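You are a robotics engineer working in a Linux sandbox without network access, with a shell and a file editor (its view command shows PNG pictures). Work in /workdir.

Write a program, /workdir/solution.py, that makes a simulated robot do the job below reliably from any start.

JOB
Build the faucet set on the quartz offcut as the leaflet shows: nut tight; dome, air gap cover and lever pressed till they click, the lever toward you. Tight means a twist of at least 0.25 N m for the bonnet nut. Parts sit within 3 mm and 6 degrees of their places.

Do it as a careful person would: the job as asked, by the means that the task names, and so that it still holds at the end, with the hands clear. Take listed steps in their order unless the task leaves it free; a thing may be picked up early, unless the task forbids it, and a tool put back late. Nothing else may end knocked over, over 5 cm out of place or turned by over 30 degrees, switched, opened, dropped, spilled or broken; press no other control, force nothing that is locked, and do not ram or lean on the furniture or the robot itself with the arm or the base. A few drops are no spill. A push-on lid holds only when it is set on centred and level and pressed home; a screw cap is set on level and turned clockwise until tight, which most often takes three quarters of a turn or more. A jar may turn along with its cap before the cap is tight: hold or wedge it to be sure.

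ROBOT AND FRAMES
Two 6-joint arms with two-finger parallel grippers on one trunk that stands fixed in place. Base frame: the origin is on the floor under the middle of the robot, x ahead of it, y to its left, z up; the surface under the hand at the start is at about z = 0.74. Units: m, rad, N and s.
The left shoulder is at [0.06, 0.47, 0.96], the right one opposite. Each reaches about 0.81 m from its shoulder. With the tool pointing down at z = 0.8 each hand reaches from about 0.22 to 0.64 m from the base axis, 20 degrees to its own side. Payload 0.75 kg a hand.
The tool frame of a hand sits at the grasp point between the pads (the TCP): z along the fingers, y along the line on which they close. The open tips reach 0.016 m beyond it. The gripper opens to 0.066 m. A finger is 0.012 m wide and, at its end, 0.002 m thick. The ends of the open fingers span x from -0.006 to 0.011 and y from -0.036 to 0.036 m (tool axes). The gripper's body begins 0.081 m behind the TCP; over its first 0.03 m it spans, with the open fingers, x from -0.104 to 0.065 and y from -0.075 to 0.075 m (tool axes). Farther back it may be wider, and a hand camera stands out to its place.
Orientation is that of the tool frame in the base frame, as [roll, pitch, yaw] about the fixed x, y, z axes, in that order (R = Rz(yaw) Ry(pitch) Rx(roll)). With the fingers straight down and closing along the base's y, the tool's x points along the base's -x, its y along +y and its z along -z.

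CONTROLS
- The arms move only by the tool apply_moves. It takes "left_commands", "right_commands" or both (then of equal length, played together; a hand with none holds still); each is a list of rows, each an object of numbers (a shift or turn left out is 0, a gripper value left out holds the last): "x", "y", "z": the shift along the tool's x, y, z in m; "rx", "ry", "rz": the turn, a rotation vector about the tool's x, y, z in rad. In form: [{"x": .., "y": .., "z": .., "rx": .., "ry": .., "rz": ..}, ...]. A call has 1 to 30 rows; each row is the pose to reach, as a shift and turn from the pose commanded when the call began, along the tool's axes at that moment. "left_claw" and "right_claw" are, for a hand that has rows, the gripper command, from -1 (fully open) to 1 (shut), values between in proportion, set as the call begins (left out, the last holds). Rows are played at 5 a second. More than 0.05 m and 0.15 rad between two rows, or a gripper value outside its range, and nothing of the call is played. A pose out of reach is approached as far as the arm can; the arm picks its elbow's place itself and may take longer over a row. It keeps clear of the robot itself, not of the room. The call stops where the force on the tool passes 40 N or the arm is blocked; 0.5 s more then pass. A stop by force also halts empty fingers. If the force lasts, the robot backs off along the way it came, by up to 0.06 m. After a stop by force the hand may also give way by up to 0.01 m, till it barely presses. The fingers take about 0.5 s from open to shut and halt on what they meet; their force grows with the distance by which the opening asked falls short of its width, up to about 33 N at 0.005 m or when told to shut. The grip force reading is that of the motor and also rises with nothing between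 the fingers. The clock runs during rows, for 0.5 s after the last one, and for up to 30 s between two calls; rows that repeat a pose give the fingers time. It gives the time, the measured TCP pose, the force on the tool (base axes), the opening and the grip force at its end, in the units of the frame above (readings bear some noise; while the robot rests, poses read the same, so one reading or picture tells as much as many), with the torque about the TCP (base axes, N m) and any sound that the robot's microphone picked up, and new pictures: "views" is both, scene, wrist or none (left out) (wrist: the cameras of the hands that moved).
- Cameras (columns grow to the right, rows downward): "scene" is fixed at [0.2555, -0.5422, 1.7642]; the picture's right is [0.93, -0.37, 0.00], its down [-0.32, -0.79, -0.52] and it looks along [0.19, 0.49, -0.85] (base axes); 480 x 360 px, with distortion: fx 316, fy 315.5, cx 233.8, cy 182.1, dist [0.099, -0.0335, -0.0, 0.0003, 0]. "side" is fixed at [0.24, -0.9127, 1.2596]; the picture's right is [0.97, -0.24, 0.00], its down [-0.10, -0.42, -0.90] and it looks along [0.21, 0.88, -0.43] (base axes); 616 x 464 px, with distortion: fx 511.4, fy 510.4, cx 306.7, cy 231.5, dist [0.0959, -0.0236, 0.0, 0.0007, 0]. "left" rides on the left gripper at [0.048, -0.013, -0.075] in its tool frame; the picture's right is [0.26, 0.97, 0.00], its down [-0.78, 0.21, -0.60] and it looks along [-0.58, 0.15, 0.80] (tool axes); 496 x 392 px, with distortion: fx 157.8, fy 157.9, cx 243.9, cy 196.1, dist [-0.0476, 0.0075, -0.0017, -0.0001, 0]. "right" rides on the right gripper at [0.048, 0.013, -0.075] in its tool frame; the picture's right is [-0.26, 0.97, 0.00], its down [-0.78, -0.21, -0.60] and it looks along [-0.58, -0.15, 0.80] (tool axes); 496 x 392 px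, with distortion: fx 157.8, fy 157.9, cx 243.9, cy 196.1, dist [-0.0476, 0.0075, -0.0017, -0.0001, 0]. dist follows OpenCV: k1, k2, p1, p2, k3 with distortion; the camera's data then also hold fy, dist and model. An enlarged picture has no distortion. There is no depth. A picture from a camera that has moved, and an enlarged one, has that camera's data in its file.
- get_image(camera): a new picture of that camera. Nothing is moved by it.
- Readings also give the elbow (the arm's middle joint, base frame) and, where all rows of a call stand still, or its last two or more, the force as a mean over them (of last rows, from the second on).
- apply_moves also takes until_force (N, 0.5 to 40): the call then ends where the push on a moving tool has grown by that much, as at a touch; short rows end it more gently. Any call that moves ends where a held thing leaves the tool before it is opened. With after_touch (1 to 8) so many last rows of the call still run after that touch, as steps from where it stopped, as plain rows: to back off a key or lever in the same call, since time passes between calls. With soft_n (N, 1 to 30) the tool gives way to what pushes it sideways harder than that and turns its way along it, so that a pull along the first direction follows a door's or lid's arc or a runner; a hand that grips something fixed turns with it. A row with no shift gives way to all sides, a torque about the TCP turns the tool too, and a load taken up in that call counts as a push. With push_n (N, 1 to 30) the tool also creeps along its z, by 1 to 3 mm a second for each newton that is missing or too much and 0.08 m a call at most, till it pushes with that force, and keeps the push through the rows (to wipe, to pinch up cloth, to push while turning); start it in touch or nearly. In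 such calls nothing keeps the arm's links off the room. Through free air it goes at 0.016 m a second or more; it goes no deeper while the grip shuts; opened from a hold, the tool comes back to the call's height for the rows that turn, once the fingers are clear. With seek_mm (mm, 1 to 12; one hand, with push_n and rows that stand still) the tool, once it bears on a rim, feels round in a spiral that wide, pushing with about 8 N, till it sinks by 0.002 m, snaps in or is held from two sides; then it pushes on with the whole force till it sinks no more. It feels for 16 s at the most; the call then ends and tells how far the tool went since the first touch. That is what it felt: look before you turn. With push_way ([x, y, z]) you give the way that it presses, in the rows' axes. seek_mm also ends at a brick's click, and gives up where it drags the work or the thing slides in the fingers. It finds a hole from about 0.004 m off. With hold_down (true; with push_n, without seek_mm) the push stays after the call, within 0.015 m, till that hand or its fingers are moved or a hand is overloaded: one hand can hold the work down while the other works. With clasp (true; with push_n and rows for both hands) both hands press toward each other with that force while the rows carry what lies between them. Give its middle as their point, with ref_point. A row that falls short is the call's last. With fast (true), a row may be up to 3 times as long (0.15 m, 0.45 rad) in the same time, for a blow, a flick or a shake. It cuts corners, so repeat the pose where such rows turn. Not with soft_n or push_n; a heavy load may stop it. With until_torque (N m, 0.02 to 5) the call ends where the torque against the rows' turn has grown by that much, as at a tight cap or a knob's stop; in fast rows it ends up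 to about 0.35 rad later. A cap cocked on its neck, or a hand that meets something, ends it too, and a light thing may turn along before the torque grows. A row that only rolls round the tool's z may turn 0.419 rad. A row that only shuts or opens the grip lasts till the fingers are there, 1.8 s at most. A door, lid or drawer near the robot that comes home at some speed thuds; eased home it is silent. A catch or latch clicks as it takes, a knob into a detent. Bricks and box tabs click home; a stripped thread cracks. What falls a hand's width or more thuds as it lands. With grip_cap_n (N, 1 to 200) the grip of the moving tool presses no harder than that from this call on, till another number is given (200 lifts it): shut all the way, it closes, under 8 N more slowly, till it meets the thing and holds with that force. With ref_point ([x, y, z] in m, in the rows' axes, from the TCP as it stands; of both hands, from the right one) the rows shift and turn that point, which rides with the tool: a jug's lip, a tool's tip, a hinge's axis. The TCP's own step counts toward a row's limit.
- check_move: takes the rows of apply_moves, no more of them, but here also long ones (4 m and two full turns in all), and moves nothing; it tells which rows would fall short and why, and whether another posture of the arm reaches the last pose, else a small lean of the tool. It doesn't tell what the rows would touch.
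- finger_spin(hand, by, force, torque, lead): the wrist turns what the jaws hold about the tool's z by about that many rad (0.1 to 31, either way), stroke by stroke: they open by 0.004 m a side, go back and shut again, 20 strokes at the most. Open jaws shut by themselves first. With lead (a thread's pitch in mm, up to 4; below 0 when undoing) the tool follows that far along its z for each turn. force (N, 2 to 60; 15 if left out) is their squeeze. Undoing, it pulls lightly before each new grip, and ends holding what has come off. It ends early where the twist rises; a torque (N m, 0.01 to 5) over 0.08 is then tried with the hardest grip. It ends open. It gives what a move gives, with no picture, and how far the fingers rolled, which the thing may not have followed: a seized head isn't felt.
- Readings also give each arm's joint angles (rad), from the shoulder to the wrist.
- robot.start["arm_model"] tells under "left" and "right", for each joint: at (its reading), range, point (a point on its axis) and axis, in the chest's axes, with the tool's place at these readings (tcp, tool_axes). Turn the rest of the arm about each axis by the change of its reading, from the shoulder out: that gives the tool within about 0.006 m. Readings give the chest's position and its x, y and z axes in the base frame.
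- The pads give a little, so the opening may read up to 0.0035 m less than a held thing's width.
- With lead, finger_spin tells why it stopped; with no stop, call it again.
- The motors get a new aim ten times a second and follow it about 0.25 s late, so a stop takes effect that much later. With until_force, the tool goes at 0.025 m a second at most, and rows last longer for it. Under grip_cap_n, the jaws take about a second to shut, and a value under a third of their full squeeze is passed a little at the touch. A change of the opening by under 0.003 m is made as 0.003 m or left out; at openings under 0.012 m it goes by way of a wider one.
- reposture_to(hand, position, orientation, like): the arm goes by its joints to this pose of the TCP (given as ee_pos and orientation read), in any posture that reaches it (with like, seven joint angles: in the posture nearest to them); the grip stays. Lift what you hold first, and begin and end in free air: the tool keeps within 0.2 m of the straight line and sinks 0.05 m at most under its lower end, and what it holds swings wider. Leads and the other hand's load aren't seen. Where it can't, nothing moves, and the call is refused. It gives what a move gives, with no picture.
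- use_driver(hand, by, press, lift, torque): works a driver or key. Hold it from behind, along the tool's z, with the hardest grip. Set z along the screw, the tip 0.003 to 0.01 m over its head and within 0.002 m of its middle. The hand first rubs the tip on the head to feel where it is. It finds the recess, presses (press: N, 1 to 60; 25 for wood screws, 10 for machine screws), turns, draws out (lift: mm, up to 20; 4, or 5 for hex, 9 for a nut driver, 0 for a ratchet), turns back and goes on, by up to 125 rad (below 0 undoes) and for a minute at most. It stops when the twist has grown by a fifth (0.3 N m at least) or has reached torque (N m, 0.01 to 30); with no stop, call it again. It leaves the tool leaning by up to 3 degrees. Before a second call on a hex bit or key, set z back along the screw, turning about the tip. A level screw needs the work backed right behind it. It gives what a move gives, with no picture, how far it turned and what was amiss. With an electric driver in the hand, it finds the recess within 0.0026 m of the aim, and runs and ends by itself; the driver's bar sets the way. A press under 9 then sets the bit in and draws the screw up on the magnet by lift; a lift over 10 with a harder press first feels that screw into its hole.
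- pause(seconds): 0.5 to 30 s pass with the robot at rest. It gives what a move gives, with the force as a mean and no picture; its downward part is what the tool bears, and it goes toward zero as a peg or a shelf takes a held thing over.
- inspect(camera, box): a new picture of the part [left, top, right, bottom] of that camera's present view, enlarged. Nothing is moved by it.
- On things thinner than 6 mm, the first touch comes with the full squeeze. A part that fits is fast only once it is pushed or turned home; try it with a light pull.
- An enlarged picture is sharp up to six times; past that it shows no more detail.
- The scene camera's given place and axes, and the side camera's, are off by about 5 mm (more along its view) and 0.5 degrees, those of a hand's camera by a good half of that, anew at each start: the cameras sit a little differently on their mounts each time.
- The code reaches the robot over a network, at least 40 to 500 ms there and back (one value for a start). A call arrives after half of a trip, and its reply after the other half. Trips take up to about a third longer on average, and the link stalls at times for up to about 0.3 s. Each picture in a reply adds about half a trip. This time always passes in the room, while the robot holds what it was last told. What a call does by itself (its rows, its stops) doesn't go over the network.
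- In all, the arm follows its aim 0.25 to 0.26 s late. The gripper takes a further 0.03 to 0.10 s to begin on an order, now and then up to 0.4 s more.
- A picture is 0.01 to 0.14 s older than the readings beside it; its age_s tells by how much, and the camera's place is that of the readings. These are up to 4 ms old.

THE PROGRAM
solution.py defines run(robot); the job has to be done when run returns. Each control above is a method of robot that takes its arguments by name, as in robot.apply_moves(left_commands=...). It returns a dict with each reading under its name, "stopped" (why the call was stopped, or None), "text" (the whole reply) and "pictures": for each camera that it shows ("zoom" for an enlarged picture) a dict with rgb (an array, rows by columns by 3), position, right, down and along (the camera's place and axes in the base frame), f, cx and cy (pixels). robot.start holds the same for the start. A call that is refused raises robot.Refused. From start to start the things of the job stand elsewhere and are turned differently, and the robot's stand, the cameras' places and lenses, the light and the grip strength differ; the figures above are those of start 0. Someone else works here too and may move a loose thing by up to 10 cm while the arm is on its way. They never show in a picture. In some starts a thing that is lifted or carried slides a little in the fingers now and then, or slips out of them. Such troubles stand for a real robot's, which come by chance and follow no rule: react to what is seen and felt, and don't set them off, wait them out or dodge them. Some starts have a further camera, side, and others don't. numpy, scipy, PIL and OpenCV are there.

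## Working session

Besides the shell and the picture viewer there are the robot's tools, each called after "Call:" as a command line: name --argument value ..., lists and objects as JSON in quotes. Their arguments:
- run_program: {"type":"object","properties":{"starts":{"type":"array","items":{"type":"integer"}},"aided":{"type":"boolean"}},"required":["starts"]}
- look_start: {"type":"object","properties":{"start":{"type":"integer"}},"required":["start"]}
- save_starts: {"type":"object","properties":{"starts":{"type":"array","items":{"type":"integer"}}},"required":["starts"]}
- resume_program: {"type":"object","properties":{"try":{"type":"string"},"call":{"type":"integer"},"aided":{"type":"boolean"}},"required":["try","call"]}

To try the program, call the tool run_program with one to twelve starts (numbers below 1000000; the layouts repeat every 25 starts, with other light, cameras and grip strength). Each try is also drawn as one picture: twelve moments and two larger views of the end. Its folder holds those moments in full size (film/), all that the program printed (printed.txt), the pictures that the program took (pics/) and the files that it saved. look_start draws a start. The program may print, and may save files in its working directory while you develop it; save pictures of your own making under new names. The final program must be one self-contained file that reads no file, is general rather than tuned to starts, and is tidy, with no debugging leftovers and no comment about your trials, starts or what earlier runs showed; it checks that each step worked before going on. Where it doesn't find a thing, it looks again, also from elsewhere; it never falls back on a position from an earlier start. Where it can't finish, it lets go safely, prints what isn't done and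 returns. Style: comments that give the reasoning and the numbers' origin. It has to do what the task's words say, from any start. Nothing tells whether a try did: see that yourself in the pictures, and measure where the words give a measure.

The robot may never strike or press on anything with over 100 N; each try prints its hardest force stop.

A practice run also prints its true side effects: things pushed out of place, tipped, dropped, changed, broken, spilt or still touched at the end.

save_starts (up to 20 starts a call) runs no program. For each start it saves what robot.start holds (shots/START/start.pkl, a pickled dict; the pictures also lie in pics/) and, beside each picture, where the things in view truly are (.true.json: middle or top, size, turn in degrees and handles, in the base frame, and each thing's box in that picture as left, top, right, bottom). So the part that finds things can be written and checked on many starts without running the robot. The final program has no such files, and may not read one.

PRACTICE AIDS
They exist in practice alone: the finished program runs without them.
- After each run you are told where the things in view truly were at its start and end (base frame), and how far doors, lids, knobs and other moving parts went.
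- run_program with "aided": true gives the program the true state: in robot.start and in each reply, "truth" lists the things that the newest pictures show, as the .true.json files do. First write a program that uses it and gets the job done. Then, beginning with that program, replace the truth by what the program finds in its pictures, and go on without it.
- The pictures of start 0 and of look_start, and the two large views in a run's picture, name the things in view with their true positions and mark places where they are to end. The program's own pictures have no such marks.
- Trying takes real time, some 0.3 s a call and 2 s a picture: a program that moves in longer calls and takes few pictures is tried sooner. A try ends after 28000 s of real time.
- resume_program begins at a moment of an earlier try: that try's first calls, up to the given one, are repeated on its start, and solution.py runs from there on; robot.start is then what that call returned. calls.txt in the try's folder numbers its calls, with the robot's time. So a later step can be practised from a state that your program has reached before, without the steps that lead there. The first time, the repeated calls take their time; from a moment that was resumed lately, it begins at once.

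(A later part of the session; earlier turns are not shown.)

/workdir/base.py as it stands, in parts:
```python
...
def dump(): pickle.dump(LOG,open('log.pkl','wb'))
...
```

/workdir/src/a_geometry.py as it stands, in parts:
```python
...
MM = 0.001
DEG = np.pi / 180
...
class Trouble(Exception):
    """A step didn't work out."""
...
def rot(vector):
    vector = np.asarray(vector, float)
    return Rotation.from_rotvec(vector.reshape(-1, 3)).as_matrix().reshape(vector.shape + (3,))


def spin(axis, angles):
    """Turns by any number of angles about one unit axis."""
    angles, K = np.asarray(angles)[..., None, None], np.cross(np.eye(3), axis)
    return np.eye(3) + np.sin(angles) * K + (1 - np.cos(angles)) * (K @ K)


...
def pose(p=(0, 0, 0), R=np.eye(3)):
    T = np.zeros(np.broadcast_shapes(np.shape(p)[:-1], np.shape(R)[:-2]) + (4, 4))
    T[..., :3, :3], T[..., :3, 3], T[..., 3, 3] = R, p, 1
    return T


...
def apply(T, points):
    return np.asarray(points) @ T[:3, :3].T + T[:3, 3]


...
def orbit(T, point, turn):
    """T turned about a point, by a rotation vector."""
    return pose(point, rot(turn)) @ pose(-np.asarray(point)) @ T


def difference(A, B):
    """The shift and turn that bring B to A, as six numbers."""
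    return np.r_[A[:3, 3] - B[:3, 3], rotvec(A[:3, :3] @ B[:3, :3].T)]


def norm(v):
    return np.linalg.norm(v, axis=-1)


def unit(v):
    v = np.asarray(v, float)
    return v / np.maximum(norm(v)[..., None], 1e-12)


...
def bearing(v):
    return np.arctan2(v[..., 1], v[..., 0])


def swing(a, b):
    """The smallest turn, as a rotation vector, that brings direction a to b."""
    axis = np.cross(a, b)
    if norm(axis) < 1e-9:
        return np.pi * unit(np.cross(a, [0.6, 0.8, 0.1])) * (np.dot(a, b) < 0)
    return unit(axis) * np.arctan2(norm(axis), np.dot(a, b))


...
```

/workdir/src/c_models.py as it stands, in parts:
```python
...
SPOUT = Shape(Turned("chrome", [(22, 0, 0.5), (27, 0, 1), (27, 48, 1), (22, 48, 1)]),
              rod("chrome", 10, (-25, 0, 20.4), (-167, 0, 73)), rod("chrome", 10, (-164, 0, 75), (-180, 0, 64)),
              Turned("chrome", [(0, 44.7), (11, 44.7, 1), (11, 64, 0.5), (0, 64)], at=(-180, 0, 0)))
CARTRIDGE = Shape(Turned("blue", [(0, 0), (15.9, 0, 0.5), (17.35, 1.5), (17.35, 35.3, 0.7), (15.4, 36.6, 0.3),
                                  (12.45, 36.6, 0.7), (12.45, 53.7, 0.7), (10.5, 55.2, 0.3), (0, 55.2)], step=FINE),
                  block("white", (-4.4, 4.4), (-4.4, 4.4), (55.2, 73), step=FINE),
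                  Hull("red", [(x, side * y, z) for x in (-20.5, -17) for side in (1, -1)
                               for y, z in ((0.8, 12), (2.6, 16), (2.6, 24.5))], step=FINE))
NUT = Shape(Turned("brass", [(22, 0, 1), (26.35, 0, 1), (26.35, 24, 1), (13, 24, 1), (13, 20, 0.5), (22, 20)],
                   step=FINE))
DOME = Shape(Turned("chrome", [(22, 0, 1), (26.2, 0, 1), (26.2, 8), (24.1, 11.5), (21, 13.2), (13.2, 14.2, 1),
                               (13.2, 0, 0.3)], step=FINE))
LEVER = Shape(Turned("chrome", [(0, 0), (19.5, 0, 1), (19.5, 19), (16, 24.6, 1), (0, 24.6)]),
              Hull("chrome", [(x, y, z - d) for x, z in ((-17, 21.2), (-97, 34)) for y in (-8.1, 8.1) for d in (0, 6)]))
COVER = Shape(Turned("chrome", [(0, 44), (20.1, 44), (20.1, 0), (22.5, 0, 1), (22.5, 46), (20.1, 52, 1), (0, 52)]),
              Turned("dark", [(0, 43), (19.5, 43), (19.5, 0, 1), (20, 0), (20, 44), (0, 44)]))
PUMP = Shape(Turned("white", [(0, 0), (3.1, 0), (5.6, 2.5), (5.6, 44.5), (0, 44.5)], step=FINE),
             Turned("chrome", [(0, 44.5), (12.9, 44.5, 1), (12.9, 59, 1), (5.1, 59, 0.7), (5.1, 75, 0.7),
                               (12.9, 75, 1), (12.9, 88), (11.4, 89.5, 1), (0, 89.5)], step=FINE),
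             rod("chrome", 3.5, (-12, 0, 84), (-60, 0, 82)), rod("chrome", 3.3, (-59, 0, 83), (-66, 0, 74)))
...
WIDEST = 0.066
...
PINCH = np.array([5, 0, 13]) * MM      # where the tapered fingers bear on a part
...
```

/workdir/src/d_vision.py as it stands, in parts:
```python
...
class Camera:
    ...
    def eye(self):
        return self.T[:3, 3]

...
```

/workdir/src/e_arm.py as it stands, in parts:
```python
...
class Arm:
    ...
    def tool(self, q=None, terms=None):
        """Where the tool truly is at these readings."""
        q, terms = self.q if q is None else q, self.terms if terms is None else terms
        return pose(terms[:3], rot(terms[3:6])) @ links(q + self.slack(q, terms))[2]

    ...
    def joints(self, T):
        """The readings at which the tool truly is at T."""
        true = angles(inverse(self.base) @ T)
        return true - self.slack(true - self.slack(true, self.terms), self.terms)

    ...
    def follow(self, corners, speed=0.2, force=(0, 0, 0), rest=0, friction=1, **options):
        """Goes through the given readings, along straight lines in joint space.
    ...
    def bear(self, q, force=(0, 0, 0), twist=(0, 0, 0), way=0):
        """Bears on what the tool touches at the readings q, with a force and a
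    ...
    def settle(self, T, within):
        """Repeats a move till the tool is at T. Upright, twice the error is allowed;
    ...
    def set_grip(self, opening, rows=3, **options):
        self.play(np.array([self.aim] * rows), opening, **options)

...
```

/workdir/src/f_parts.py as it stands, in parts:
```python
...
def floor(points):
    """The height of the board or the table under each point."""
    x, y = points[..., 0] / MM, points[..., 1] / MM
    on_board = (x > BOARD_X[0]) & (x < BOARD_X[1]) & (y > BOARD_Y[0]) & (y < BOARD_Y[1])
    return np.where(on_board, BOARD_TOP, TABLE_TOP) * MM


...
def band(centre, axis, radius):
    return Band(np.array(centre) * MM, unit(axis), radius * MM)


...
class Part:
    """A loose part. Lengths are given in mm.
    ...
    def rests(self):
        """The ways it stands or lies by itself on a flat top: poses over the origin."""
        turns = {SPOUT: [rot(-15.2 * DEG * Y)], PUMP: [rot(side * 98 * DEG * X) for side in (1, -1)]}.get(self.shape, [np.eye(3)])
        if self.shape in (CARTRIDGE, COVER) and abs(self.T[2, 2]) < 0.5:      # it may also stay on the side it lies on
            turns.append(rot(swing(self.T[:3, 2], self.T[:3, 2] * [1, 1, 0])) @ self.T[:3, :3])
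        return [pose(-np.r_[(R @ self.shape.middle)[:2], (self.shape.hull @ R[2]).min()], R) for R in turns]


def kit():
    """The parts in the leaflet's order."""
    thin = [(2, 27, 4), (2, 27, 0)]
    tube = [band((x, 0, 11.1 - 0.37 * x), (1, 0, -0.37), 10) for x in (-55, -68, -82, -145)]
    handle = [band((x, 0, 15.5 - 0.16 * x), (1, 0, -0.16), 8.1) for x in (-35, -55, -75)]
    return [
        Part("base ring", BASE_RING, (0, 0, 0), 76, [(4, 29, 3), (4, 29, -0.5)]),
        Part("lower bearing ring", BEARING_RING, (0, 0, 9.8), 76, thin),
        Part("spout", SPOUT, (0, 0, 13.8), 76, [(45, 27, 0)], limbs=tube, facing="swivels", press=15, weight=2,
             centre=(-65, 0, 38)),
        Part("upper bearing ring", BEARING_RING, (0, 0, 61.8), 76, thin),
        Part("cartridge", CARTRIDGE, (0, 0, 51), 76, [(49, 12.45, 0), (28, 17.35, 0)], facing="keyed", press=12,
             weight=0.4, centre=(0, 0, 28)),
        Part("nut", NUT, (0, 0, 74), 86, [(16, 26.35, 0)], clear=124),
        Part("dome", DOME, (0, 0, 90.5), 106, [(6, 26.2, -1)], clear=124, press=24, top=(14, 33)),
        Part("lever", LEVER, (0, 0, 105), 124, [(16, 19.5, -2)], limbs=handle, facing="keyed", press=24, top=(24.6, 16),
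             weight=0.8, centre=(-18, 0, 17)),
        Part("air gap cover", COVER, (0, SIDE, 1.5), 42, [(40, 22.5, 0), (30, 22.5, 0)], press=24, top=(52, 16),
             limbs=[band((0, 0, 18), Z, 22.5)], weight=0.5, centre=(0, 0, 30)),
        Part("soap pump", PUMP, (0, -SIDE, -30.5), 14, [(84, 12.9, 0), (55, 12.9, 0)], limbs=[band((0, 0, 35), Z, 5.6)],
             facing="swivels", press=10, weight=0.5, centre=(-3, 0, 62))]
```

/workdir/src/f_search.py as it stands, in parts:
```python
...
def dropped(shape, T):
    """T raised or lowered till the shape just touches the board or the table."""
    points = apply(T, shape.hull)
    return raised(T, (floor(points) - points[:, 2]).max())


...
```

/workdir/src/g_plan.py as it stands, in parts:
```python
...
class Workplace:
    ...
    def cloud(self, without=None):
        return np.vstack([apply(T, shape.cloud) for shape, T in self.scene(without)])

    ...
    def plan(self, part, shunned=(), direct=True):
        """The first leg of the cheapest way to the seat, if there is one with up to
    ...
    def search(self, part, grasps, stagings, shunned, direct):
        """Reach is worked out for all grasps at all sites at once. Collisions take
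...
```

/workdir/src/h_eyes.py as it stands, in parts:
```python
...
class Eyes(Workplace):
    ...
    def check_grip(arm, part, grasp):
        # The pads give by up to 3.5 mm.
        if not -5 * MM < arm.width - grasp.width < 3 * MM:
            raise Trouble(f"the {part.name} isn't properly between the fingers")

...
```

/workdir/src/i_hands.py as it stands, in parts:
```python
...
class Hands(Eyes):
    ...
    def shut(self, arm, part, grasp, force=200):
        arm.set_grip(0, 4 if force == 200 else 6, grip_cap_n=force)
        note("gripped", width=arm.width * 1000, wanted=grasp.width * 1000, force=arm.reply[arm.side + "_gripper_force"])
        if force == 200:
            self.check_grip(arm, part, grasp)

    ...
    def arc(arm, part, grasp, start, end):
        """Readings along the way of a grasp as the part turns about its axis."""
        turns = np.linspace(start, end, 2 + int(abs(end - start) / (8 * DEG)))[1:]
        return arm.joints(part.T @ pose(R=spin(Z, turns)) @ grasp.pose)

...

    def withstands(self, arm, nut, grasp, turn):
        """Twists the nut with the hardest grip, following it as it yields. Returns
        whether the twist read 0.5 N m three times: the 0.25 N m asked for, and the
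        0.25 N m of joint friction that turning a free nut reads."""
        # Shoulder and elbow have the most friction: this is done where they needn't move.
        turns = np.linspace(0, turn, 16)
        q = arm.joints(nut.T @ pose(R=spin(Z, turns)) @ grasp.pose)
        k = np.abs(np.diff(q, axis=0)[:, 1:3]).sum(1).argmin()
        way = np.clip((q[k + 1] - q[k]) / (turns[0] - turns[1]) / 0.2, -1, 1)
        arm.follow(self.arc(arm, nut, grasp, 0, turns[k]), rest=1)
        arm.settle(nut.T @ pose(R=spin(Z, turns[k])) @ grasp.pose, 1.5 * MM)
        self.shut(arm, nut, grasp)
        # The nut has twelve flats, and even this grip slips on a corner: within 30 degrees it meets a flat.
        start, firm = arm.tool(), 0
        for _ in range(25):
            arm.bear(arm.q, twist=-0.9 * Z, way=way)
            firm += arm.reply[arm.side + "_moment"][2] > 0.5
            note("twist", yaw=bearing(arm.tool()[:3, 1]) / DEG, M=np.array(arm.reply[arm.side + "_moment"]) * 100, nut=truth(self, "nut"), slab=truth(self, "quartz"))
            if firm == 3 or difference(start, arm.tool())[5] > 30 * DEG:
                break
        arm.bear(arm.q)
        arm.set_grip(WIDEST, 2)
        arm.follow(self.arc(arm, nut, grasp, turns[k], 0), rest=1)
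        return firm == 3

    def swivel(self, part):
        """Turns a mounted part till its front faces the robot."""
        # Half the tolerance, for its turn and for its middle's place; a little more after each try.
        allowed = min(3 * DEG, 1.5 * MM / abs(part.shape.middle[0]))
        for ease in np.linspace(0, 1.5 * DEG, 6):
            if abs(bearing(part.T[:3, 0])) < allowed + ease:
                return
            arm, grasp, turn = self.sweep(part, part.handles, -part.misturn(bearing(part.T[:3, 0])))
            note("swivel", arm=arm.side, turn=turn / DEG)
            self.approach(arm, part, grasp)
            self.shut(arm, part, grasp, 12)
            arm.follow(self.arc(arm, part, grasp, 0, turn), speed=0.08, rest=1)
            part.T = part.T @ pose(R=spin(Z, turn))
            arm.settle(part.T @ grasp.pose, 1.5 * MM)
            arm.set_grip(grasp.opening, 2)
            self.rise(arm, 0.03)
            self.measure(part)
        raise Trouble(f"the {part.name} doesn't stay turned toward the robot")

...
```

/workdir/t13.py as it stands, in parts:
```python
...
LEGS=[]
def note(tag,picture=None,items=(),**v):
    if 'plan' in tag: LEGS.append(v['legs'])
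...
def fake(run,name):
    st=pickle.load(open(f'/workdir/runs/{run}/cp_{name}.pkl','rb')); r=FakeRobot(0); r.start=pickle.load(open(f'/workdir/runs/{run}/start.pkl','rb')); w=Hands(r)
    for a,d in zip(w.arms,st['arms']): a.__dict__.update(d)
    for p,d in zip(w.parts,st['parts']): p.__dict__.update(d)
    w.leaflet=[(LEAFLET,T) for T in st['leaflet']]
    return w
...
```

```bash
cd /workdir; grep -E "twist|VARIANT|stroke|mounted|->|grasp" runs/024_start207/notes.txt | sed -e 's/twist yaw=//; s/\.00//g; s/stray=//' | cut -c1-110
```

```text
[521] #2 mounted nut ev=26.51 T=[ 0.1  0.2 68.2  0.5 -0.  -3.7]
[521] #3 mounted nut ev=26.51 T=[ 0.1  0.2 68.2  0.5 -0.  -3.7]
[525] #6 mounted nut ev=26.89 T=[ 0.1  0.2 68.2  0.4 -0.1 -1.6]
[525] #7 mounted nut ev=26.89 T=[ 0.1  0.2 68.2  0.4 -0.1 -1.6]
[531] at grasp off=[-0.4 -0.3 -0.2 -7.4 -3.7 -0.7]
[532] #11 mounted nut ev=11.88 T=[-0.3 -0.4 69.   0.3 -0.3 -3.7]
[538] stroke z=68.95 end=-101.61 M=0.23 off=[-0.9 -1.2 -3.3 -2.3  8.3 -0.8]
[541] #13 mounted nut ev=11.76 T=[-0.3 -0.1 68.6  0.3 -0.2  1.1]
[546] stroke z=68.59 end=-101.61 M=0.18 off=[-0.8 -0.4 -2.9  1.7  9.1 -7.5]
[549] #15 mounted nut ev=11.97 T=[-0.3 -0.3 68.1  0.4 -0.2 -1.5]
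[555] stroke z=68.07 end=-101.61 M=0.18 off=[ -0.5  -0.8  -3.3  -2.4   8.  -10.1]
[558] #17 mounted nut ev=12.94 T=[-0.3 -0.8 67.8  0.5 -0.4 -5.4]
[563] stroke z=67.76 end=-101.61 M=0.16 off=[-1.4 -1.2 -3.3 -5.9 11.3 -8.2]
[566] #19 mounted nut ev=11.98 T=[-0.1 -0.5 67.5  0.2 -0.2 -1.4]
[573] stroke z=67.50 end=-101.61 M=0.29 off=[-2.1 -0.6 -4.9 -7.7 12.9 -4.3]
[576] #21 mounted nut ev=12.30 T=[-0.2 -0.4 67.5  0.3 -0.2 -3.3]
[581] #24 mounted nut ev=27.62 T=[ 0.4 -0.1 66.7 -0.7 -1.1 -5.9]
[581] #25 mounted nut ev=27.62 T=[ 0.4 -0.1 66.7 -0.7 -1.1 -5.9]
[587] at grasp off=[ 0.1 -0.1 -1.4 -5.6 -4.9  0.3]
[588] #29 mounted nut ev=12.41 T=[-0.3 -0.7 67.5  0.2 -0.2 -6.8]
[591] VARIANT ref=1 twist=0.90 k=6 way=[ 1.  -0.1  0.2 -1.  -0.7  1. ]
[592] -1.47 [0. 0. 0.] M=[-49. -73.  25.] w=52.50 nut=[-15] slab=[-90]
[593] -3.18 [-0.1 -0.4 -0.3] M=[-28. -10.  71.] w=52.50 nut=[-16] slab=[-90]
[594] -5.30 [ 0.  -0.4 -0.4] M=[-68. -36. -27.] w=52.50 nut=[-17] slab=[-90]
[595] -7.46 [ 0.2  0.  -0.3] M=[-25.  -4.  30.] w=52.20 nut=[-17] slab=[-90]
[596] -9.88 [ 0.7  0.2 -0.1] M=[-29. -41. -20.] w=52 nut=[-17] slab=[-90]
[597] -12.31 [ 0.8 -0.2 -0.3] M=[  0. -18.  32.] w=51.50 nut=[-17] slab=[-90]
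[598] -14.30 [ 0.6 -0.3 -0.1] M=[ -6. -31.  37.] w=51.20 nut=[-17] slab=[-90]
[599] -16.48 [ 0.  -0.6 -0.3] M=[ -3. -30.  59.] w=51 nut=[-17] slab=[-90]
[600] -18.47 [-0.8 -1.   0.1] M=[  6. -26.  74.] w=51 nut=[-19] slab=[-90]
[601] -20.59 [-0.7 -0.9  0. ] M=[  0. -27.  78.] w=51 nut=[-20] slab=[-90]
[602] -22.44 [-0.5 -0.9  0. ] M=[-19. -30.  94.] w=51.20 nut=[-20] slab=[-90]
[603] -24.02 [-0.2 -0.6  0. ] M=[ -7. -27.  96.] w=51.20 nut=[-22] slab=[-90]
[604] -25.52 [-0.4 -0.7  0.1] M=[ -7. -29. 105.] w=51.50 nut=[-22] slab=[-90]
[605] -27.05 [ 0.  -0.6  0. ] M=[ -1. -27. 113.] w=51.50 nut=[-24] slab=[-90]
[606] -28.52 [-0.3 -0.7 -0. ] M=[ -2. -27. 121.] w=51.50 nut=[-25] slab=[-90]
[607] -29.88 [-0.1 -0.7 -0.1] M=[-27. -19. 119.] w=51.50 nut=[-26] slab=[-90]
[608] -31.14 [ 0.1 -0.7 -0.1] M=[-14. -27. 118.] w=51.70 nut=[-26] slab=[-90]
[609] -32.83 [ 0.3 -0.7  0. ] M=[ -4. -22. 120.] w=52 nut=[-26] slab=[-90]
[610] -34.51 [ 1.1 -0.6  0.1] M=[  2. -24. 122.] w=52 nut=[-27] slab=[-90]
[611] -36.17 [ 1.8 -0.5  0.2] M=[  4. -28. 119.] w=52 nut=[-27] slab=[-90]
[615] #31 mounted nut ev=13.60 T=[-0.5 -1.1 67.4  0.5 -0.1 -4.2]
[619] VARIANT ref=0 twist=0.90 k=6 way=[ 1.  -0.1  0.2 -1.  -0.6  1. ]
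[620] -0.87 [0. 0. 0.] M=[-71. -75.  57.] w=51.20 nut=[-27] slab=[-90]
[621] -1.80 [-0.2 -0.4 -0.4] M=[-35. -17. 117.] w=51.50 nut=[-27] slab=[-90]
[622] -2.58 [-0.2 -0.4 -0.5] M=[-66. -51.  59.] w=51.70 nut=[-27] slab=[-90]
[623] -3.55 [-0.  -0.2 -0.4] M=[-50. -57.  70.] w=51.70 nut=[-27] slab=[-90]
[624] -4.81 [ 0.3 -0.1 -0.1] M=[-18. -41.  95.] w=52 nut=[-27] slab=[-90]
[625] -6.01 [0.7 0.2 0.5] M=[-33. -53.  71.] w=52.20 nut=[-28] slab=[-90]
[626] -7.14 [1.1 0.6 0.9] M=[-57. -41.  57.] w=52.20 nut=[-28] slab=[-90]
[627] -8.42 [1.3 0.7 1.1] M=[-41. -38.  62.] w=52.50 nut=[-28] slab=[-90]
[628] -9.57 [1.8 1.  1.6] M=[-54. -42.  56.] w=52.50 nut=[-28] slab=[-90]
[629] -11.01 [2.4 1.2 2. ] M=[-49. -30.  48.] w=52.50 nut=[-28] slab=[-90]
[633] #33 mounted nut ev=13.76 T=[-0.4 -0.9 67.4  0.4 -0.1 -3.2]
[635] VARIANT ref=1 twist=0.90 k=8 way=[ 1.   0.6 -1.  -1.   1.   1. ]
[636] -1.90 [0. 0. 0.] M=[-35. -41.  44.] w=52.50 nut=[-28] slab=[-90]
[637] -4.19 [-0.4 -0.8 -0.4] M=[-12. -29.  43.] w=52.20 nut=[-28] slab=[-90]
[638] -6.65 [-1.5 -1.2 -0.6] M=[-11. -17.  35.] w=52 nut=[-28] slab=[-90]
[639] -9.48 [-2.1 -1.5 -0.8] M=[  3. -12.  37.] w=51.50 nut=[-28] slab=[-90]
[640] -12.05 [-1.5 -0.9 -0.7] M=[ -9. -15.  52.] w=51 nut=[-28] slab=[-90]
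[641] -14 [-2.1 -1.2 -0.7] M=[ -8. -32.  88.] w=51 nut=[-28] slab=[-90]
[642] -15.75 [-1.3 -0.9 -0.7] M=[  4. -21.  97.] w=51 nut=[-28] slab=[-90]
[643] -17.15 [-0.7 -0.6 -0.9] M=[-12. -24. 109.] w=51.50 nut=[-28] slab=[-90]
[644] -18.75 [-0.9 -0.7 -0.8] M=[-15. -31. 121.] w=51.70 nut=[-28] slab=[-90]
[645] -20.38 [-0.5 -0.7 -1. ] M=[-22. -19. 103.] w=52 nut=[-29] slab=[-90]
[646] -21.94 [ 0.3 -0.5 -0.8] M=[  1. -19. 125.] w=52 nut=[-29] slab=[-90]
[647] -23.61 [ 0.8 -0.5 -0.9] M=[ -6. -17. 107.] w=52 nut=[-29] slab=[-90]
[648] -25.57 [ 1.6 -0.5 -0.7] M=[  3. -27. 122.] w=52 nut=[-29] slab=[-90]
[649] -27.41 [ 2.1 -0.5 -0.5] M=[ 27. -19. 113.] w=52 nut=[-29] slab=[-90]
[650] -29.91 [ 3.  -0.5 -0.6] M=[ -3. -15.  56.] w=51.70 nut=[-29] slab=[-90]
[651] -32.83 [ 3.8 -1.  -0.3] M=[ 30. -17.  64.] w=51.20 nut=[-30] slab=[-91]
[655] #35 mounted nut ev=14.48 T=[-0.4 -1.  67.4  0.4 -0.3 -3.8]
[659] VARIANT ref=1 twist=1.20 k=7 way=[ 1.   0.3 -0.5 -1.   1.   1. ]
[660] -2.30 [0. 0. 0.] M=[-44. -51.  70.] w=52.50 nut=[-30] slab=[-91]
[661] -5.06 [-0.6 -0.4 -0.4] M=[-13. -36.  71.] w=52.70 nut=[-30] slab=[-91]
[662] -7.77 [-0.9 -0.8 -0.5] M=[-21. -30.  63.] w=52.70 nut=[-30] slab=[-91]
[663] -11 [-1.8 -1.5 -0.6] M=[-16. -30.  53.] w=52.50 nut=[-30] slab=[-91]
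[664] -14.70 [-1.8 -1.5 -0.6] M=[-12. -16.  30.] w=52 nut=[-30] slab=[-91]
[665] -18.27 [-2.7 -1.7 -0.5] M=[ -2. -11.  39.] w=51.50 nut=[-30] slab=[-91]
[666] -21.36 [-1.3 -1.2 -0.3] M=[-24. -14.  72.] w=51 nut=[-30] slab=[-91]
[667] -23.99 [-2.  -1.3 -0.5] M=[  4. -19. 123.] w=51.20 nut=[-30] slab=[-91]
[668] -26.39 [-1.5 -1.  -0.3] M=[ -3. -25. 132.] w=51.70 nut=[-30] slab=[-91]
[669] -28.95 [-0.4 -0.6 -0.5] M=[ -6. -22. 116.] w=52 nut=[-30] slab=[-91]
[670] -31.67 [ 0.8 -0.6 -0.2] M=[  0. -29. 123.] w=52 nut=[-31] slab=[-91]
[671] -34.72 [ 1.7 -0.5 -0.2] M=[ 14. -25. 114.] w=52 nut=[-31] slab=[-91]
[672] -38.03 [ 2.3 -1.4  0. ] M=[  3. -17.  70.] w=51.70 nut=[-31] slab=[-91]
[673] -42.16 [ 2.8 -2.5  0.5] M=[ 28. -10.  67.] w=51.20 nut=[-32] slab=[-92]
[677] #37 mounted nut ev=14.29 T=[-0.4 -1.6 67.4  0.1 -0.3 -6. ]
[680] VARIANT ref=1 twist=0.90 k=4 way=[ 1.  -0.8  1.  -1.  -1.   1. ]
[681] -1.67 [0. 0. 0.] M=[-21. -27.  53.] w=52.20 nut=[-32] slab=[-92]
[682] -3.73 [-0.1 -0.6 -0.5] M=[-17.  -6.  53.] w=52 nut=[-32] slab=[-92]
[683] -6.01 [ 0.3 -0.2 -0.5] M=[-11. -20.  33.] w=51.70 nut=[-32] slab=[-92]
[684] -8.11 [ 1.   0.2 -0.4] M=[-12. -10.  39.] w=51.50 nut=[-32] slab=[-92]
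[685] -10.29 [ 1.   0.1 -0.6] M=[-7. -7. 47.] w=51.20 nut=[-32] slab=[-92]
[686] -11.96 [ 1.   0.4 -0.5] M=[-19. -10.  59.] w=51 nut=[-32] slab=[-92]
[687] -13.74 [ 1.1  0.5 -0.6] M=[-32. -13.  61.] w=51 nut=[-32] slab=[-92]
[688] -15.39 [ 1.   0.3 -0.8] M=[-21.  -8.  75.] w=51 nut=[-32] slab=[-92]
[689] -16.98 [ 1.2  0.5 -0.7] M=[  3. -36.  78.] w=51.20 nut=[-32] slab=[-92]
[690] -18.39 [ 0.9 -0.2 -0.8] M=[-53. -17.  63.] w=51.50 nut=[-33] slab=[-92]
[691] -19.81 [ 0.8 -0.4 -0.9] M=[-33. -12.  82.] w=51.50 nut=[-33] slab=[-92]
[692] -21.17 [ 0.9 -0.2 -1.3] M=[-15.  -9. 110.] w=51.70 nut=[-33] slab=[-92]
[693] -22.67 [ 0.5 -0.7 -1.2] M=[-12.  -4.  83.] w=52 nut=[-33] slab=[-92]
[694] -24.34 [ 0.6 -0.8 -0.7] M=[ 22. -27.  99.] w=52 nut=[-34] slab=[-93]
[695] -26.28 [ 0.4 -1.2 -0.5] M=[-6. -3. 91.] w=52 nut=[-34] slab=[-93]
[696] -28.17 [ 0.4 -1.3 -0.5] M=[ 10. -22.  91.] w=52 nut=[-34] slab=[-93]
[697] -30.44 [ 0.7 -1.5 -0.4] M=[ 31. -14.  87.] w=52 nut=[-35] slab=[-93]
[698] -33.34 [ 1.4 -1.7 -0.2] M=[ 39. -19.  63.] w=51.50 nut=[-35] slab=[-94]
[699] -35.84 [ 2.9 -1.4 -0.2] M=[ 42. -16.  74.] w=51 nut=[-35] slab=[-94]
[700] -38.51 [ 3.2 -2.2 -0.3] M=[ 37. -20.  74.] w=50.50 nut=[-35] slab=[-94]
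[704] #39 mounted nut ev=14.39 T=[-0.4 -0.6 67.4  0.2 -0.  -6.8]
[707] VARIANT ref=1 twist=0.90 k=2 way=[ 1. -1.  1. -1. -1.  1.]
[708] -1.15 [0. 0. 0.] M=[-35. -64.  79.] w=51.20 nut=[-35] slab=[-94]
[709] -2.08 [-0.1 -0.5 -0.2] M=[  4. -11. 156.] w=51.20 nut=[-35] slab=[-94]
[710] -2.90 [ 0.1 -0.3 -0.3] M=[-25. -39. 120.] w=51.50 nut=[-36] slab=[-94]
[711] -4.48 [ 0.3 -0.1 -0.2] M=[  5. -30. 130.] w=51.70 nut=[-36] slab=[-94]
[712] -5.81 [ 0.5  0.3 -0.1] M=[-24. -25. 107.] w=51.70 nut=[-36] slab=[-94]
[713] -7.33 [ 0.7  0.8 -0.1] M=[ -8. -27.  96.] w=51.70 nut=[-36] slab=[-94]
[714] -9.32 [ 1.   1.2 -0. ] M=[ 15.  -1. 115.] w=52 nut=[-36] slab=[-94]
[715] -11.42 [1.5 2.  0.2] M=[ 10.  -2. 101.] w=52 nut=[-36] slab=[-94]
[716] -13.33 [2.  2.8 0.2] M=[  7. -14.  99.] w=52 nut=[-36] slab=[-94]
[720] #41 mounted nut ev=13.57 T=[-0.4 -0.6 67.4  0.4 -0.1 -1.8]
[724] VARIANT ref=1 twist=1.20 k=5 way=[ 1.  -0.4  0.6 -1.  -1.   1. ]
[725] -2.61 [0. 0. 0.] M=[-36. -47.  21.] w=52 nut=[-36] slab=[-94]
[726] -5.86 [0.9 0.7 0.8] M=[-18.  -7.  40.] w=51.50 nut=[-36] slab=[-94]
[727] -8.49 [1.6 1.2 0.5] M=[-14. -17.  56.] w=51.20 nut=[-36] slab=[-94]
[728] -11.15 [1.4 1.1 0.5] M=[-14.  -4.  69.] w=51.20 nut=[-36] slab=[-94]
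[729] -13.41 [1.1 0.8 0.5] M=[ -5. -24.  86.] w=51.50 nut=[-37] slab=[-94]
[730] -15.67 [0.8 0.6 0.3] M=[  6. -37. 101.] w=51.70 nut=[-37] slab=[-94]
[731] -18.27 [0.8 0.4 0.6] M=[ -6. -23. 102.] w=52 nut=[-37] slab=[-94]
[732] -21.15 [ 0.9 -0.   0.7] M=[  6. -30.  89.] w=52 nut=[-38] slab=[-95]
[733] -24.12 [-0.1 -1.   0.8] M=[ 22. -25. 100.] w=52 nut=[-38] slab=[-95]
[734] -27.14 [ 1.2 -0.7  0.9] M=[ 15. -31.  66.] w=52 nut=[-39] slab=[-95]
[735] -30.81 [ 2.3 -0.7  1.2] M=[ 53. -18.  65.] w=51.20 nut=[-39] slab=[-96]
[736] -34.59 [ 3.4 -1.2  1.2] M=[ 39. -20.  70.] w=50.80 nut=[-39] slab=[-96]
```

```bash
cd /workdir && python - <<'EOF'
def sub(f,a,b,n=1):
    s=open(f).read(); assert s.count(a)==1,(f,a,s.count(a)); open(f,'w').write(s.replace(a,b))
f='src/i_hands.py'
s=open(f).read()
a=s.index("    def withstands("); b=s.index("    def swivel(")
s=s[:a]+'''    def withstands(self, arm, nut, grasp, turn):
        """Twists the nut with the hardest grip, following it as it yields. Returns
        whether the twist read 0.6 N m three times: the 0.25 N m asked for, and
        more than the 0.3 N m of joint friction that turning a free nut reads."""
        # Shoulder and elbow have the most friction: this is done where they needn't move.
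        turns = np.linspace(0, turn, 16)
        q = arm.joints(nut.T @ pose(R=spin(Z, turns)) @ grasp.pose)
        first = turns[np.abs(np.diff(q, axis=0)[:12, 1:3]).sum(1).argmin()]
        arm.follow(self.arc(arm, nut, grasp, 0, first), rest=1)
        arm.settle(nut.T @ pose(R=spin(Z, first)) @ grasp.pose, 1.5 * MM)
        self.shut(arm, nut, grasp)
        start, firm = arm.tool(), 0
        for _ in range(20):
            turned = difference(arm.tool(), start)[5]
            here, ahead = orbit(start, 0 * Z, np.outer([turned, turned - 0.05], Z))
            # The nut has twelve flats, and even this grip slips on a corner: within 30 degrees
            # it meets a flat. Fingers that slip on one side only would roll off the nut.
            if firm == 3 or turned < -33 * DEG or norm(apply(arm.tool(), PINCH) - apply(here, PINCH)) > 3.5 * MM:
                break
            arm.bear(arm.joints(here), twist=-0.9 * Z, way=np.clip((arm.joints(ahead) - arm.joints(here)) / 0.01, -1, 1))
            if arm.reply["stopped"]:
                raise Trouble(arm.reply["stopped"])
            firm += arm.reply[arm.side + "_moment"][2] > 0.6
            note("twist", turned=turned / DEG, M=arm.reply[arm.side + "_moment"][2], w=arm.width * 1000)
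        arm.bear(arm.q)
        arm.set_grip(WIDEST, 2)
        arm.follow(self.arc(arm, nut, grasp, first + turned, 0), rest=1)
        return firm == 3

'''+s[b:]
open(f,'w').write(s)
EOF
grep -E "gripped" runs/021*/notes.txt runs/020*/notes.txt | awk '{split($3,a,"=");split($4,b,"=");split($5,c,"="); if(c[2]>20) printf "%s %.1f\n", b[2], a[2]-b[2]}' | sort -n -k1 -k2 | awk '{v[$1]=v[$1]" "$2} END{for(k in v) print k":"v[k]}' | sort -n | cut -c1-330; grep -E "TROUBLE|found shape=(SPOUT|CART)|plan|->" runs/021_start223/notes.txt | sed -n 1,24p | cut -c1-220
```

```text
16.20: 1.9 2.0
20.00: 0.1 0.2 0.2 0.2 0.3 0.3 0.3 0.4 0.4
24.90: -1.5 -1.5 -1.5 -1.5 -1.5 -1.4 -1.4 -1.4 -1.4 -1.4 -1.3 -1.3 -1.3 -1.3 -1.3 -1.3 -1.2 -1.2 -1.2 -1.2 -1.1 -1.1 -1.1 -1.1 -1.1 -1.1 -0.9
25.80: -4.3 -1.5 -1.5 -1.5 -1.4 -1.4 -1.4 -1.4 -1.3 -1.3 -1.2 -1.2 -1.2 -1.2 -1.2 -1.2 -1.2 -1.2 -1.1 -1.1 -1.1 -1.0 -1.0 -1.0 -0.9 -0.7
34.70: -1.3 -1.3 -1.3 -1.2 -1.0 -0.8 0.3
39.00: -3.4 -3.4 -3.3 -3.1 -3.0 -2.7 -2.1 -2.1 -2.0 -2.0 -2.0 -2.0 -2.0 -1.9 -1.6 -1.4 -1.4 -1.4 -1.4 -1.3 -1.3 -1.2 -1.2 -1.2 -0.7
45.00: -2.7 -2.6 -2.5 -2.4 -2.4 -2.4 -2.3 -2.3 -2.3 -2.1 -2.1 -2.1 -2.0 -1.9 -1.8 -1.8 -1.8 -1.6 -1.6 -1.5 -1.5 -1.4 -1.4 -1.4 -1.4 -1.3 -1.3 -1.3 -1.3 -1.3 -1.2 -1.1 -0.9
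52.40: -3.3 -3.1 -3.1 -3.0 -2.6 -2.4 -2.3 -2.2 -2.0 -1.9 -1.7 -1.7 -1.6 -1.6 -1.6 -1.6 -1.6 -1.5
52.70: -2.1 -1.9 -1.9 -1.8 -1.7 -1.7 -1.7 -1.7 -1.7 -1.7 -1.6 -1.6 -1.5 -1.5 -1.5 -1.5 -1.5 -1.5 -1.4 -1.3 -1.3 -1.3 -1.3 -1.2 -1.2 -1.1 -1.1 -1.0 -1.0 -1.0 -1.0 -1.0 -0.9 -0.9 -0.9 -0.8 -0.7 -0.7 -0.7 -0.7 -0.6 -0.6 -0.6 -0.6 -0.5 -0.5 -0.5 -0.5 -0.5 -0.5 -0.5 -0.5 -0.5 -0.4 -0.3 -0.3 -0.3 -0.3 -0.3 -0.3 -0.3 -0.3 -0.3 -0.3 -0.
54.00: -4.1 -3.5 -3.4 -3.4 -3.4 -3.4 -3.4 -3.2 -3.2 -3.2 -3.2 -3.2 -3.2 -3.2 -3.2 -3.2 -3.2 -3.2 -3.1 -3.1 -3.0 -2.8 -2.2 -2.0 -1.9 -1.9 -1.8 -1.8 -1.6 -1.6 -1.6 -1.6 -1.6 -1.6 -1.6 -1.6 -1.6 -1.6 -1.6 -1.6 -1.6 -1.6 -1.6 -1.6 -1.6 -1.5 -1.5 -1.5 -1.5 -1.5 -1.5 -1.5 -1.5 -1.5 -1.4 -1.4 -1.4 -1.4 -1.3 -1.2 -1.2 -1.1 -1.0 -1.0 -0.
58.00: -3.1 -3.1 -3.0 -3.0 -3.0 -3.0 -3.0 -2.9 -2.9 -2.9 -2.9 -2.9 -2.9 -2.8 -2.6 -2.6 -2.1 -1.7 -1.2 -1.2 -1.1 -1.0 -1.0 -1.0 -1.0 -1.0 -1.0
[69]    found shape=SPOUT like=1.08 ev=49.19 next=[0.91] T=[ 84.8 290.9 -30.9  15.2 -33.2]
[69]    found shape=CARTRIDGE like=1.14 ev=14.95 next=[0.82 0.82 0.82 0.82] T=[-132.8  -53.   -17.4    0.4  100.7]
[74]    plan legs=[(left  29 29 [0.00 0.00] -45 0.40 0.20)]
[85]    plan legs=[(left  29 29 [0.00 0.00] -59 0.00 0.20)]
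[120]    plan legs=[(left  29 29 [0.00 0.00] -75 1.10 0.20)]
[131]    plan legs=[(left  29 29 [0.00 0.00] -75 0.00 0.20)]
[156]    found shape=SPOUT like=1.11 ev=17.29 next=[0.84] T=[ 85.  290.3 -30.4  15.8 -32.6]
[156]    plan legs=[(left  35 37 [0.00 0.00] -119 1.20 2.40)]
[156]    plan legs=[(left  35 37 [0.00 0.00] -119 1.20 2.40)]
[169]    -> stopped=stopped in row 7 (left hand): the held thing left the tool; the commanded pose is now the measured one heard=None
[169] TROUBLE what=stopped in row 7 (left hand): the held thing left the tool; the commanded pose is now the measured one
[176]    found shape=SPOUT like=1.15 ev=16.45 next=[] T=[ 76.1 260.7 -38.   89.5 -33.8]
[176] TROUBLE what=no grip brings the spout to its seat
[183]    found shape=SPOUT like=1.16 ev=13.31 next=[0.81 0.82] T=[ 76.7 261.6 -38.5  92.8 -33.9]
[183] TROUBLE what=no grip brings the spout to its seat
[190]    found shape=SPOUT like=1.17 ev=13.65 next=[0.82 0.82] T=[ 77.3 261.7 -38.8  92.8 -33.7]
[190] TROUBLE what=no grip brings the spout to its seat
[197]    found shape=SPOUT like=1.17 ev=13.91 next=[0.82 0.80] T=[ 76.9 260.5 -38.6  92.  -33.7]
[197] TROUBLE what=no grip brings the spout to its seat
[204]    found shape=SPOUT like=1.16 ev=13.49 next=[0.81] T=[ 76.4 261.4 -38.2  92.8 -33.9]
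[204] TROUBLE what=no grip brings the spout to its seat
[211]    found shape=SPOUT like=1.15 ev=14.22 next=[] T=[ 76.6 261.2 -38.4  90.9 -33.8]
[211] TROUBLE what=no grip brings the spout to its seat
[218]    found shape=SPOUT like=1.15 ev=12.74 next=[0.81] T=[ 76.7 261.1 -38.5  92.7 -33.9]
```

```bash
cd /workdir && sed -i 's/if not -5 \* MM < arm.width - grasp.width < 3 \* MM:/if not -3.9 * MM < arm.width - grasp.width < 3 * MM:/; s/# The pads give by up to 3.5 mm./# The pads give by up to 3.5 mm; a narrower grip has caught only a rim./' src/h_eyes.py && python - <<'EOF'
import re,glob
for f in sorted(glob.glob('/workdir/runs/0[12]*/notes.txt')):
    L=open(f).read().split('\n'); last={}; cur=None
    for i,l in enumerate(L):
        m=re.search(r'found shape=(\w+).*T=\[(.*?)\]',l)
        if m: last[m.group(1)]=m.group(2); cur=m.group(1)
        if 'TROUBLE' in l and 'left the tool' in l and not any('twist' in x for x in L[i-6:i]):
            nxt=next((x for x in L[i+1:i+40] if 'found shape='+str(cur) in x),None)
            print(f[14:26],l[:6],re.search(r'row \d+',l).group(0),cur,'from',' '.join(last[cur].split()) if cur else '','->',' '.join(re.search(r'T=\[(.*?)\]',nxt).group(1).split()) if nxt else None)
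EOF
```

```text
015_start125 [159]  row 4 NUT from -133.6 -277.3 -41.7 0.9 -33. -> -120.5 -277. -41.3 0.6 9.5
015_start134 [176]  row 9 SPOUT from 103.9 360.8 -35.8 19.9 165.8 -> 100. 355.8 -34.2 19.2 165.1
015_start141 [204]  row 4 SPOUT from -207.2 121.2 -44.2 15.5 -104.4 -> -186.5 81.4 -49.9 89.7 -85.4
020_start181 [337]  row 4 NUT from -108.5 -143.4 -42.8 2. -74.9 -> -104. -146.6 -42.2 3.5 -104.9
020_start182 [693]  row 11 LEVER from 140.9 -180.2 -38.1 0.5 108.3 -> -96.8 -233.6 -45.3 21.5 -98.8
020_start186 [82] T row 6 BASE_RING from -74.7 214.9 -42.9 0.1 -0. -> -75.4 213.1 -42.6 5.9 -0.2
020_start186 [106]  row 5 BASE_RING from -75.4 213.1 -42.6 5.9 -0.2 -> -65.1 226.7 -42.6 15.9 61.1
021_start205 [154]  row 10 SPOUT from 85.8 327.9 -32. 15.9 -52.8 -> 81.3 319.2 -30.3 15.8 -54.9
021_start207 [839]  row 6 NUT from -48.5 -285.4 -42.1 0.7 29.7 -> None
021_start214 [155]  row 10 SPOUT from 106. 329. -30.4 15. -15.1 -> 105.1 328.7 -30.2 15.1 -14.6
021_start214 [268]  row 4 CARTRIDGE from -112.7 -178.4 -18.7 0.3 -31.8 -> -76.2 -121.2 -36.9 90.4 -5.5
021_start215 [292]  row 4 NUT from -126.5 -280.7 -43.6 0.5 122.7 -> -119.4 -271.3 -42.8 0.7 145.5
021_start217 [155]  row 10 SPOUT from 129.9 332.8 -38. 21.6 -139.7 -> 118.4 328.8 -38.1 21.5 -141.5
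021_start217 [175]  row 4 SPOUT from 118.4 328.8 -38.1 21.5 -141.5 -> 112.6 311.8 -34.9 19.5 -144.8
021_start221 [411]  row 7 CARTRIDGE from -89.7 -155.1 -19. 0.2 -61.7 -> -101.2 -55.4 -39.3 89.3 -4.8
021_start222 [516]  row 6 NUT from -159.2 -108.6 -44.9 23.1 -132.9 -> None
021_start223 [169]  row 7 SPOUT from 85. 290.3 -30.4 15.8 -32.6 -> 76.1 260.7 -38. 89.5 -33.8
```

```bash
cd /workdir && python - <<'EOF'
def sub(f,a,b,n=1):
    s=open(f).read(); assert s.count(a)==1,(f,a,s.count(a)); open(f,'w').write(s.replace(a,b))
f='src/f_parts.py'
sub(f,'''        turns = {SPOUT: [rot(-15.2 * DEG * Y)], PUMP: [rot(side * 98 * DEG * X) for side in (1, -1)]}.get(self.shape, [np.eye(3)])
        if self.shape in (CARTRIDGE, COVER) and abs(self.T[2, 2]) < 0.5:      # it may also stay on the side it lies on
            turns.append(rot(swing(self.T[:3, 2], self.T[:3, 2] * [1, 1, 0])) @ self.T[:3, :3])
''','''        turns = {SPOUT: [rot(-15.2 * DEG * Y)], PUMP: [rot(side * 98 * DEG * X) for side in (1, -1)]}.get(self.shape, [np.eye(3)])
        # One that has toppled may also stay on its side, with the tip of its tube or handle on the top.
        if self.shape in (CARTRIDGE, COVER) and self.T[2, 2] < 0.5:
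            turns.append(rot(swing(self.T[:3, 2], self.T[:3, 2] * [1, 1, 0])) @ self.T[:3, :3])
        if self.shape in (SPOUT, LEVER) and self.T[2, 2] < 0.5:
            turns += [rot(-6 * DEG * Y) @ rot(side * 90 * DEG * X) for side in (1, -1)]
''')
sub(f,'''        Part("cartridge", CARTRIDGE, (0, 0, 51), 76, [(49, 12.45, 0), (28, 17.35, 0)], facing="keyed", press=12,
             weight=0.4, centre=(0, 0, 28)),''','''        Part("cartridge", CARTRIDGE, (0, 0, 51), 76, [(49, 12.45, 0), (28, 17.35, 0)], facing="keyed", press=12,
             limbs=[band((0, 0, 7), Z, 17.35)], weight=0.4, centre=(0, 0, 28)),''')
EOF
cat > t29.py <<'EOF'
# Monte Carlo: is there a plan for a part that has slipped and landed anyhow?
from t13 import *
import t13
k,seed,N=int(sys.argv[1]),int(sys.argv[2]),int(sys.argv[3]); rng=np.random.default_rng(seed)
runs=[r[5:] for r in sorted(glob.glob('runs/02[01]*')) if glob.glob(r+f'/cp_done{k-1}.pkl')]
def sample_pose(w,p):
    tree=cKDTree(w.cloud(p)); m0=p.middle
    for _ in range(2000):
        side=rng.choice([1,-1])
        R={SPOUT:rot(-5.1*DEG*Y)@rot(side*90*DEG*X),LEVER:rot(-6.7*DEG*Y)@rot(side*90*DEG*X),PUMP:rot(side*98*DEG*X)}.get(p.shape,rot(90*DEG*Y)@rot(rng.uniform(-2,2)*Z))
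        if p.shape is CARTRIDGE: R=rot(90*DEG*Y)@rot(rng.uniform(-2.4,2.4)*Z)
        if p.shape in (NUT,DOME): R=np.eye(3)
        R=spin(Z,rng.uniform(-np.pi,np.pi))@R
        m=m0+np.r_[rng.normal(0,0.035,2),0]+0.03*unit(-m0*[1,1,0])
        T=dropped(p.shape,pose(m-R@p.shape.middle,R)); pts=apply(T,p.shape.cloud[::3]); low=pts[pts[:,2]<pts[:,2].min()+0.012]
        if np.ptp(floor(low))==0 and tree.query(pts)[0].min()>2.5*MM and not np.any((np.abs(pts[:,0])<0.06)&(np.abs(pts[:,1])<0.14)) and pts[:,0].min()>-0.28: return T
W={}
for i in range(N):
    run=runs[rng.integers(len(runs))]
    w=fake(run,f'done{k-1}') ; p=w.parts[k]; T=sample_pose(w,p)
    if T is None: continue
    p.T=T; p.sure=True; LEGS.clear(); t=time.time(); leg=w.plan(p)
    print('OK  ' if leg else 'NONE',run[-3:],p.name,(p.middle*1000).round(),'x-dir',round(bearing(T[:3,0])/DEG),'z-dir',round(bearing(T[:3,2])/DEG),f'{time.time()-t:.0f}s',[(l[0][0],l[1][:1],l[2],l[3],l[6],l[7]) for l in LEGS[-1]] if leg else '',flush=True)
    if not leg: pickle.dump((run,k,T),open(f'x/none_{k}_{seed}_{i}.pkl','wb'))
EOF
sed -i 's/for l in LEGS\[-1\]\]/for l in [[float(x) if isinstance(x,np.floating) else x for x in l] for l in LEGS[-1]]]/' t29.py
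export OMP_NUM_THREADS=1 OPENBLAS_NUM_THREADS=1; (timeout 560 python t29.py 2 0 16 > x/mc2.txt 2>&1 &) ; timeout 560 python t29.py 4 0 20 > x/mc4.txt 2>&1; sleep 5; cat x/mc2.txt x/mc4.txt
```

```text
OK   221 spout [ 54. 255. -36.] x-dir 54 z-dir 144 2s [('l', '', 20, 70, 2.2, 3.4)]
OK   222 spout [ 76. 292. -36.] x-dir 131 z-dir -139 3s [('l', '', 39, 51, 1.4, 2.8)]
OK   224 spout [121. 293. -36.] x-dir -76 z-dir 14 2s [('l', 'm', 29, 30, 1.8, 1.2), ('r', '', 20, 70, 1.2, 1.0)]
OK   218 spout [ 78. 281. -36.] x-dir -128 z-dir -38 2s [('l', 'm', 11, 11, 0.9, 0.9), ('r', '', 20, 70, 1.2, 0.9)]
OK   223 spout [ 25. 272. -36.] x-dir -134 z-dir 136 2s [('l', '', 46, 44, 2.0, 0.6)]
OK   194 spout [114. 308. -36.] x-dir -99 z-dir 171 2s [('l', 'm', 21, 22, 1.1, 0.9), ('l', '', 39, 51, 1.4, 1.1)]
OK   191 spout [111. 223. -36.] x-dir -74 z-dir 16 2s [('l', 'm', 36, 37, 110.0, 108.8), ('l', '', 6, 6, 1.2, 1.2), ('r', '', 45, 44, 1.7, 0.8)]
OK   222 spout [ 56. 296. -36.] x-dir -153 z-dir 117 0s [('l', '', 39, 51, 1.4, 0.8)]
OK   215 spout [ 53. 346. -36.] x-dir 131 z-dir 41 2s [('l', '', 5, 90, 1.3, 3.2)]
OK   186 spout [ 48. 325. -36.] x-dir 116 z-dir 26 2s [('l', 'm', 11, 11, 0.9, 0.9), ('l', '', 32, 58, 1.3, 2.4)]
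OK   187 spout [ 33. 259. -36.] x-dir -114 z-dir 156 3s [('l', 'm', 11, 12, 0.9, 0.9), ('l', '', 39, 51, 1.4, 0.7)]
OK   194 spout [ 60. 315. -36.] x-dir -126 z-dir -36 2s [('l', 'm', 11, 11, 0.9, 0.9), ('r', '', 20, 70, 3.1, 0.9)]
OK   222 spout [ 56. 291. -36.] x-dir -150 z-dir -60 3s [('l', '', 20, 70, 1.7, 3.4)]
OK   207 spout [108. 210. -36.] x-dir 90 z-dir 0 2s [('l', 'm', 36, 36, 1.4, 1.0), ('l', '', 32, 58, 1.3, 2.2)]
OK   185 spout [110. 232. -36.] x-dir 91 z-dir 1 4s [('l', 'm', 29, 29, 1.3, 1.1), ('l', '', 39, 51, 1.4, 0.8)]
OK   185 spout [118. 212. -36.] x-dir 98 z-dir -172 4s [('l', '', 32, 58, 1.4, 3.1)]
OK   220 cartridge [-129.   -8.  -37.] x-dir -113 z-dir 157 7s [('r', 'm', 58, 32, 3.2, 0.9), ('r', '', 37, 37, 0.4, 0.4)]
OK   207 cartridge [-106.    7.  -37.] x-dir -27 z-dir -117 4s [('r', '', 47, 44, 2.0, 0.5), ('r', '', 37, 37, 0.4, 0.4)]
OK   221 cartridge [-100.   -8.  -37.] x-dir 32 z-dir -58 7s [('r', 'm', 44, 44, 1.9, 1.3), ('r', '', 22, 70, 0.7, 0.7)]
OK   207 cartridge [-109.    5.  -37.] x-dir -79 z-dir 11 4s [('r', 'm', 58, 58, 4.7, 1.5), ('r', '', 25, 70, 0.5, 0.7)]
OK   191 cartridge [-104.  -82.  -37.] x-dir 131 z-dir 41 4s [('r', 'm', 21, 21, 1.4, 1.3), ('l', '', 22, 70, 0.5, 1.2)]
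OK   222 cartridge [-240. -148.  -51.] x-dir -9 z-dir -99 3s [('r', '', 23, 70, 0.7, 0.7), ('r', '', 29, 29, 0.4, 0.5)]
OK   185 cartridge [-89. -47. -37.] x-dir 14 z-dir -76 6s [('r', 'm', 44, 44, 3.7, 1.3), ('r', '', 35, 58, 0.6, 0.6)]
OK   205 cartridge [-94.   4. -37.] x-dir 25 z-dir -65 6s [('l', 'm', 30, 30, 1.4, 1.4), ('l', '', 40, 51, 0.7, 0.5)]
OK   207 cartridge [-121.  -90.  -38.] x-dir 77 z-dir 167 0s [('r', '', 23, 70, 0.9, 0.8)]
NONE 220 cartridge [-79.  20. -39.] x-dir -15 z-dir 75 6s 
OK   215 cartridge [-127.  -25.  -39.] x-dir -2 z-dir 88 5s [('r', 'm', 29, 29, 0.9, 0.9), ('r', '', 47, 44, 0.3, 0.2), ('r', '', 29, 29, 0.4, 0.5)]
OK   182 cartridge [-113.  -29.  -39.] x-dir -146 z-dir 124 4s [('r', 'm', 29, 29, 1.4, 1.0), ('r', '', 48, 44, 0.3, 0.2), ('r', '', 37, 37, 0.4, 0.4)]
OK   215 cartridge [-124. -121.  -37.] x-dir 6 z-dir 96 3s [('r', '', 23, 23, 0.6, 0.3), ('r', '', 36, 58, 0.6, 0.6)]
OK   185 cartridge [-93. -94. -37.] x-dir 152 z-dir -118 4s [('r', '', 60, 29, 2.0, 1.1)]
OK   220 cartridge [-116.  -26.  -38.] x-dir -9 z-dir 81 5s [('r', 'm', 30, 30, 1.2, 1.1), ('r', '', 23, 70, 0.5, 0.7)]
OK   191 cartridge [-131.  -59.  -37.] x-dir -81 z-dir -171 4s [('r', '', 60, 29, 2.1, 0.5)]
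OK   222 cartridge [-198. -207.  -51.] x-dir -117 z-dir 153 2s [('r', '', 45, 44, 0.6, 0.6), ('r', '', 29, 29, 0.4, 0.5)]
OK   207 cartridge [-121.   23.  -37.] x-dir 174 z-dir -96 4s [('r', '', 61, 29, 2.5, 0.5), ('r', '', 37, 37, 0.4, 0.4)]
OK   182 cartridge [-100.   44.  -37.] x-dir -83 z-dir 7 5s [('l', 'm', 29, 29, 2.1, 1.0), ('r', '', 10, 10, 0.0, 0.0), ('r', '', 42, 51, 0.7, 0.6)]
OK   186 cartridge [-124.  -19.  -38.] x-dir -26 z-dir -116 4s [('r', '', 41, 51, 1.0, 0.5), ('r', '', 21, 21, 0.3, 0.3)]
```

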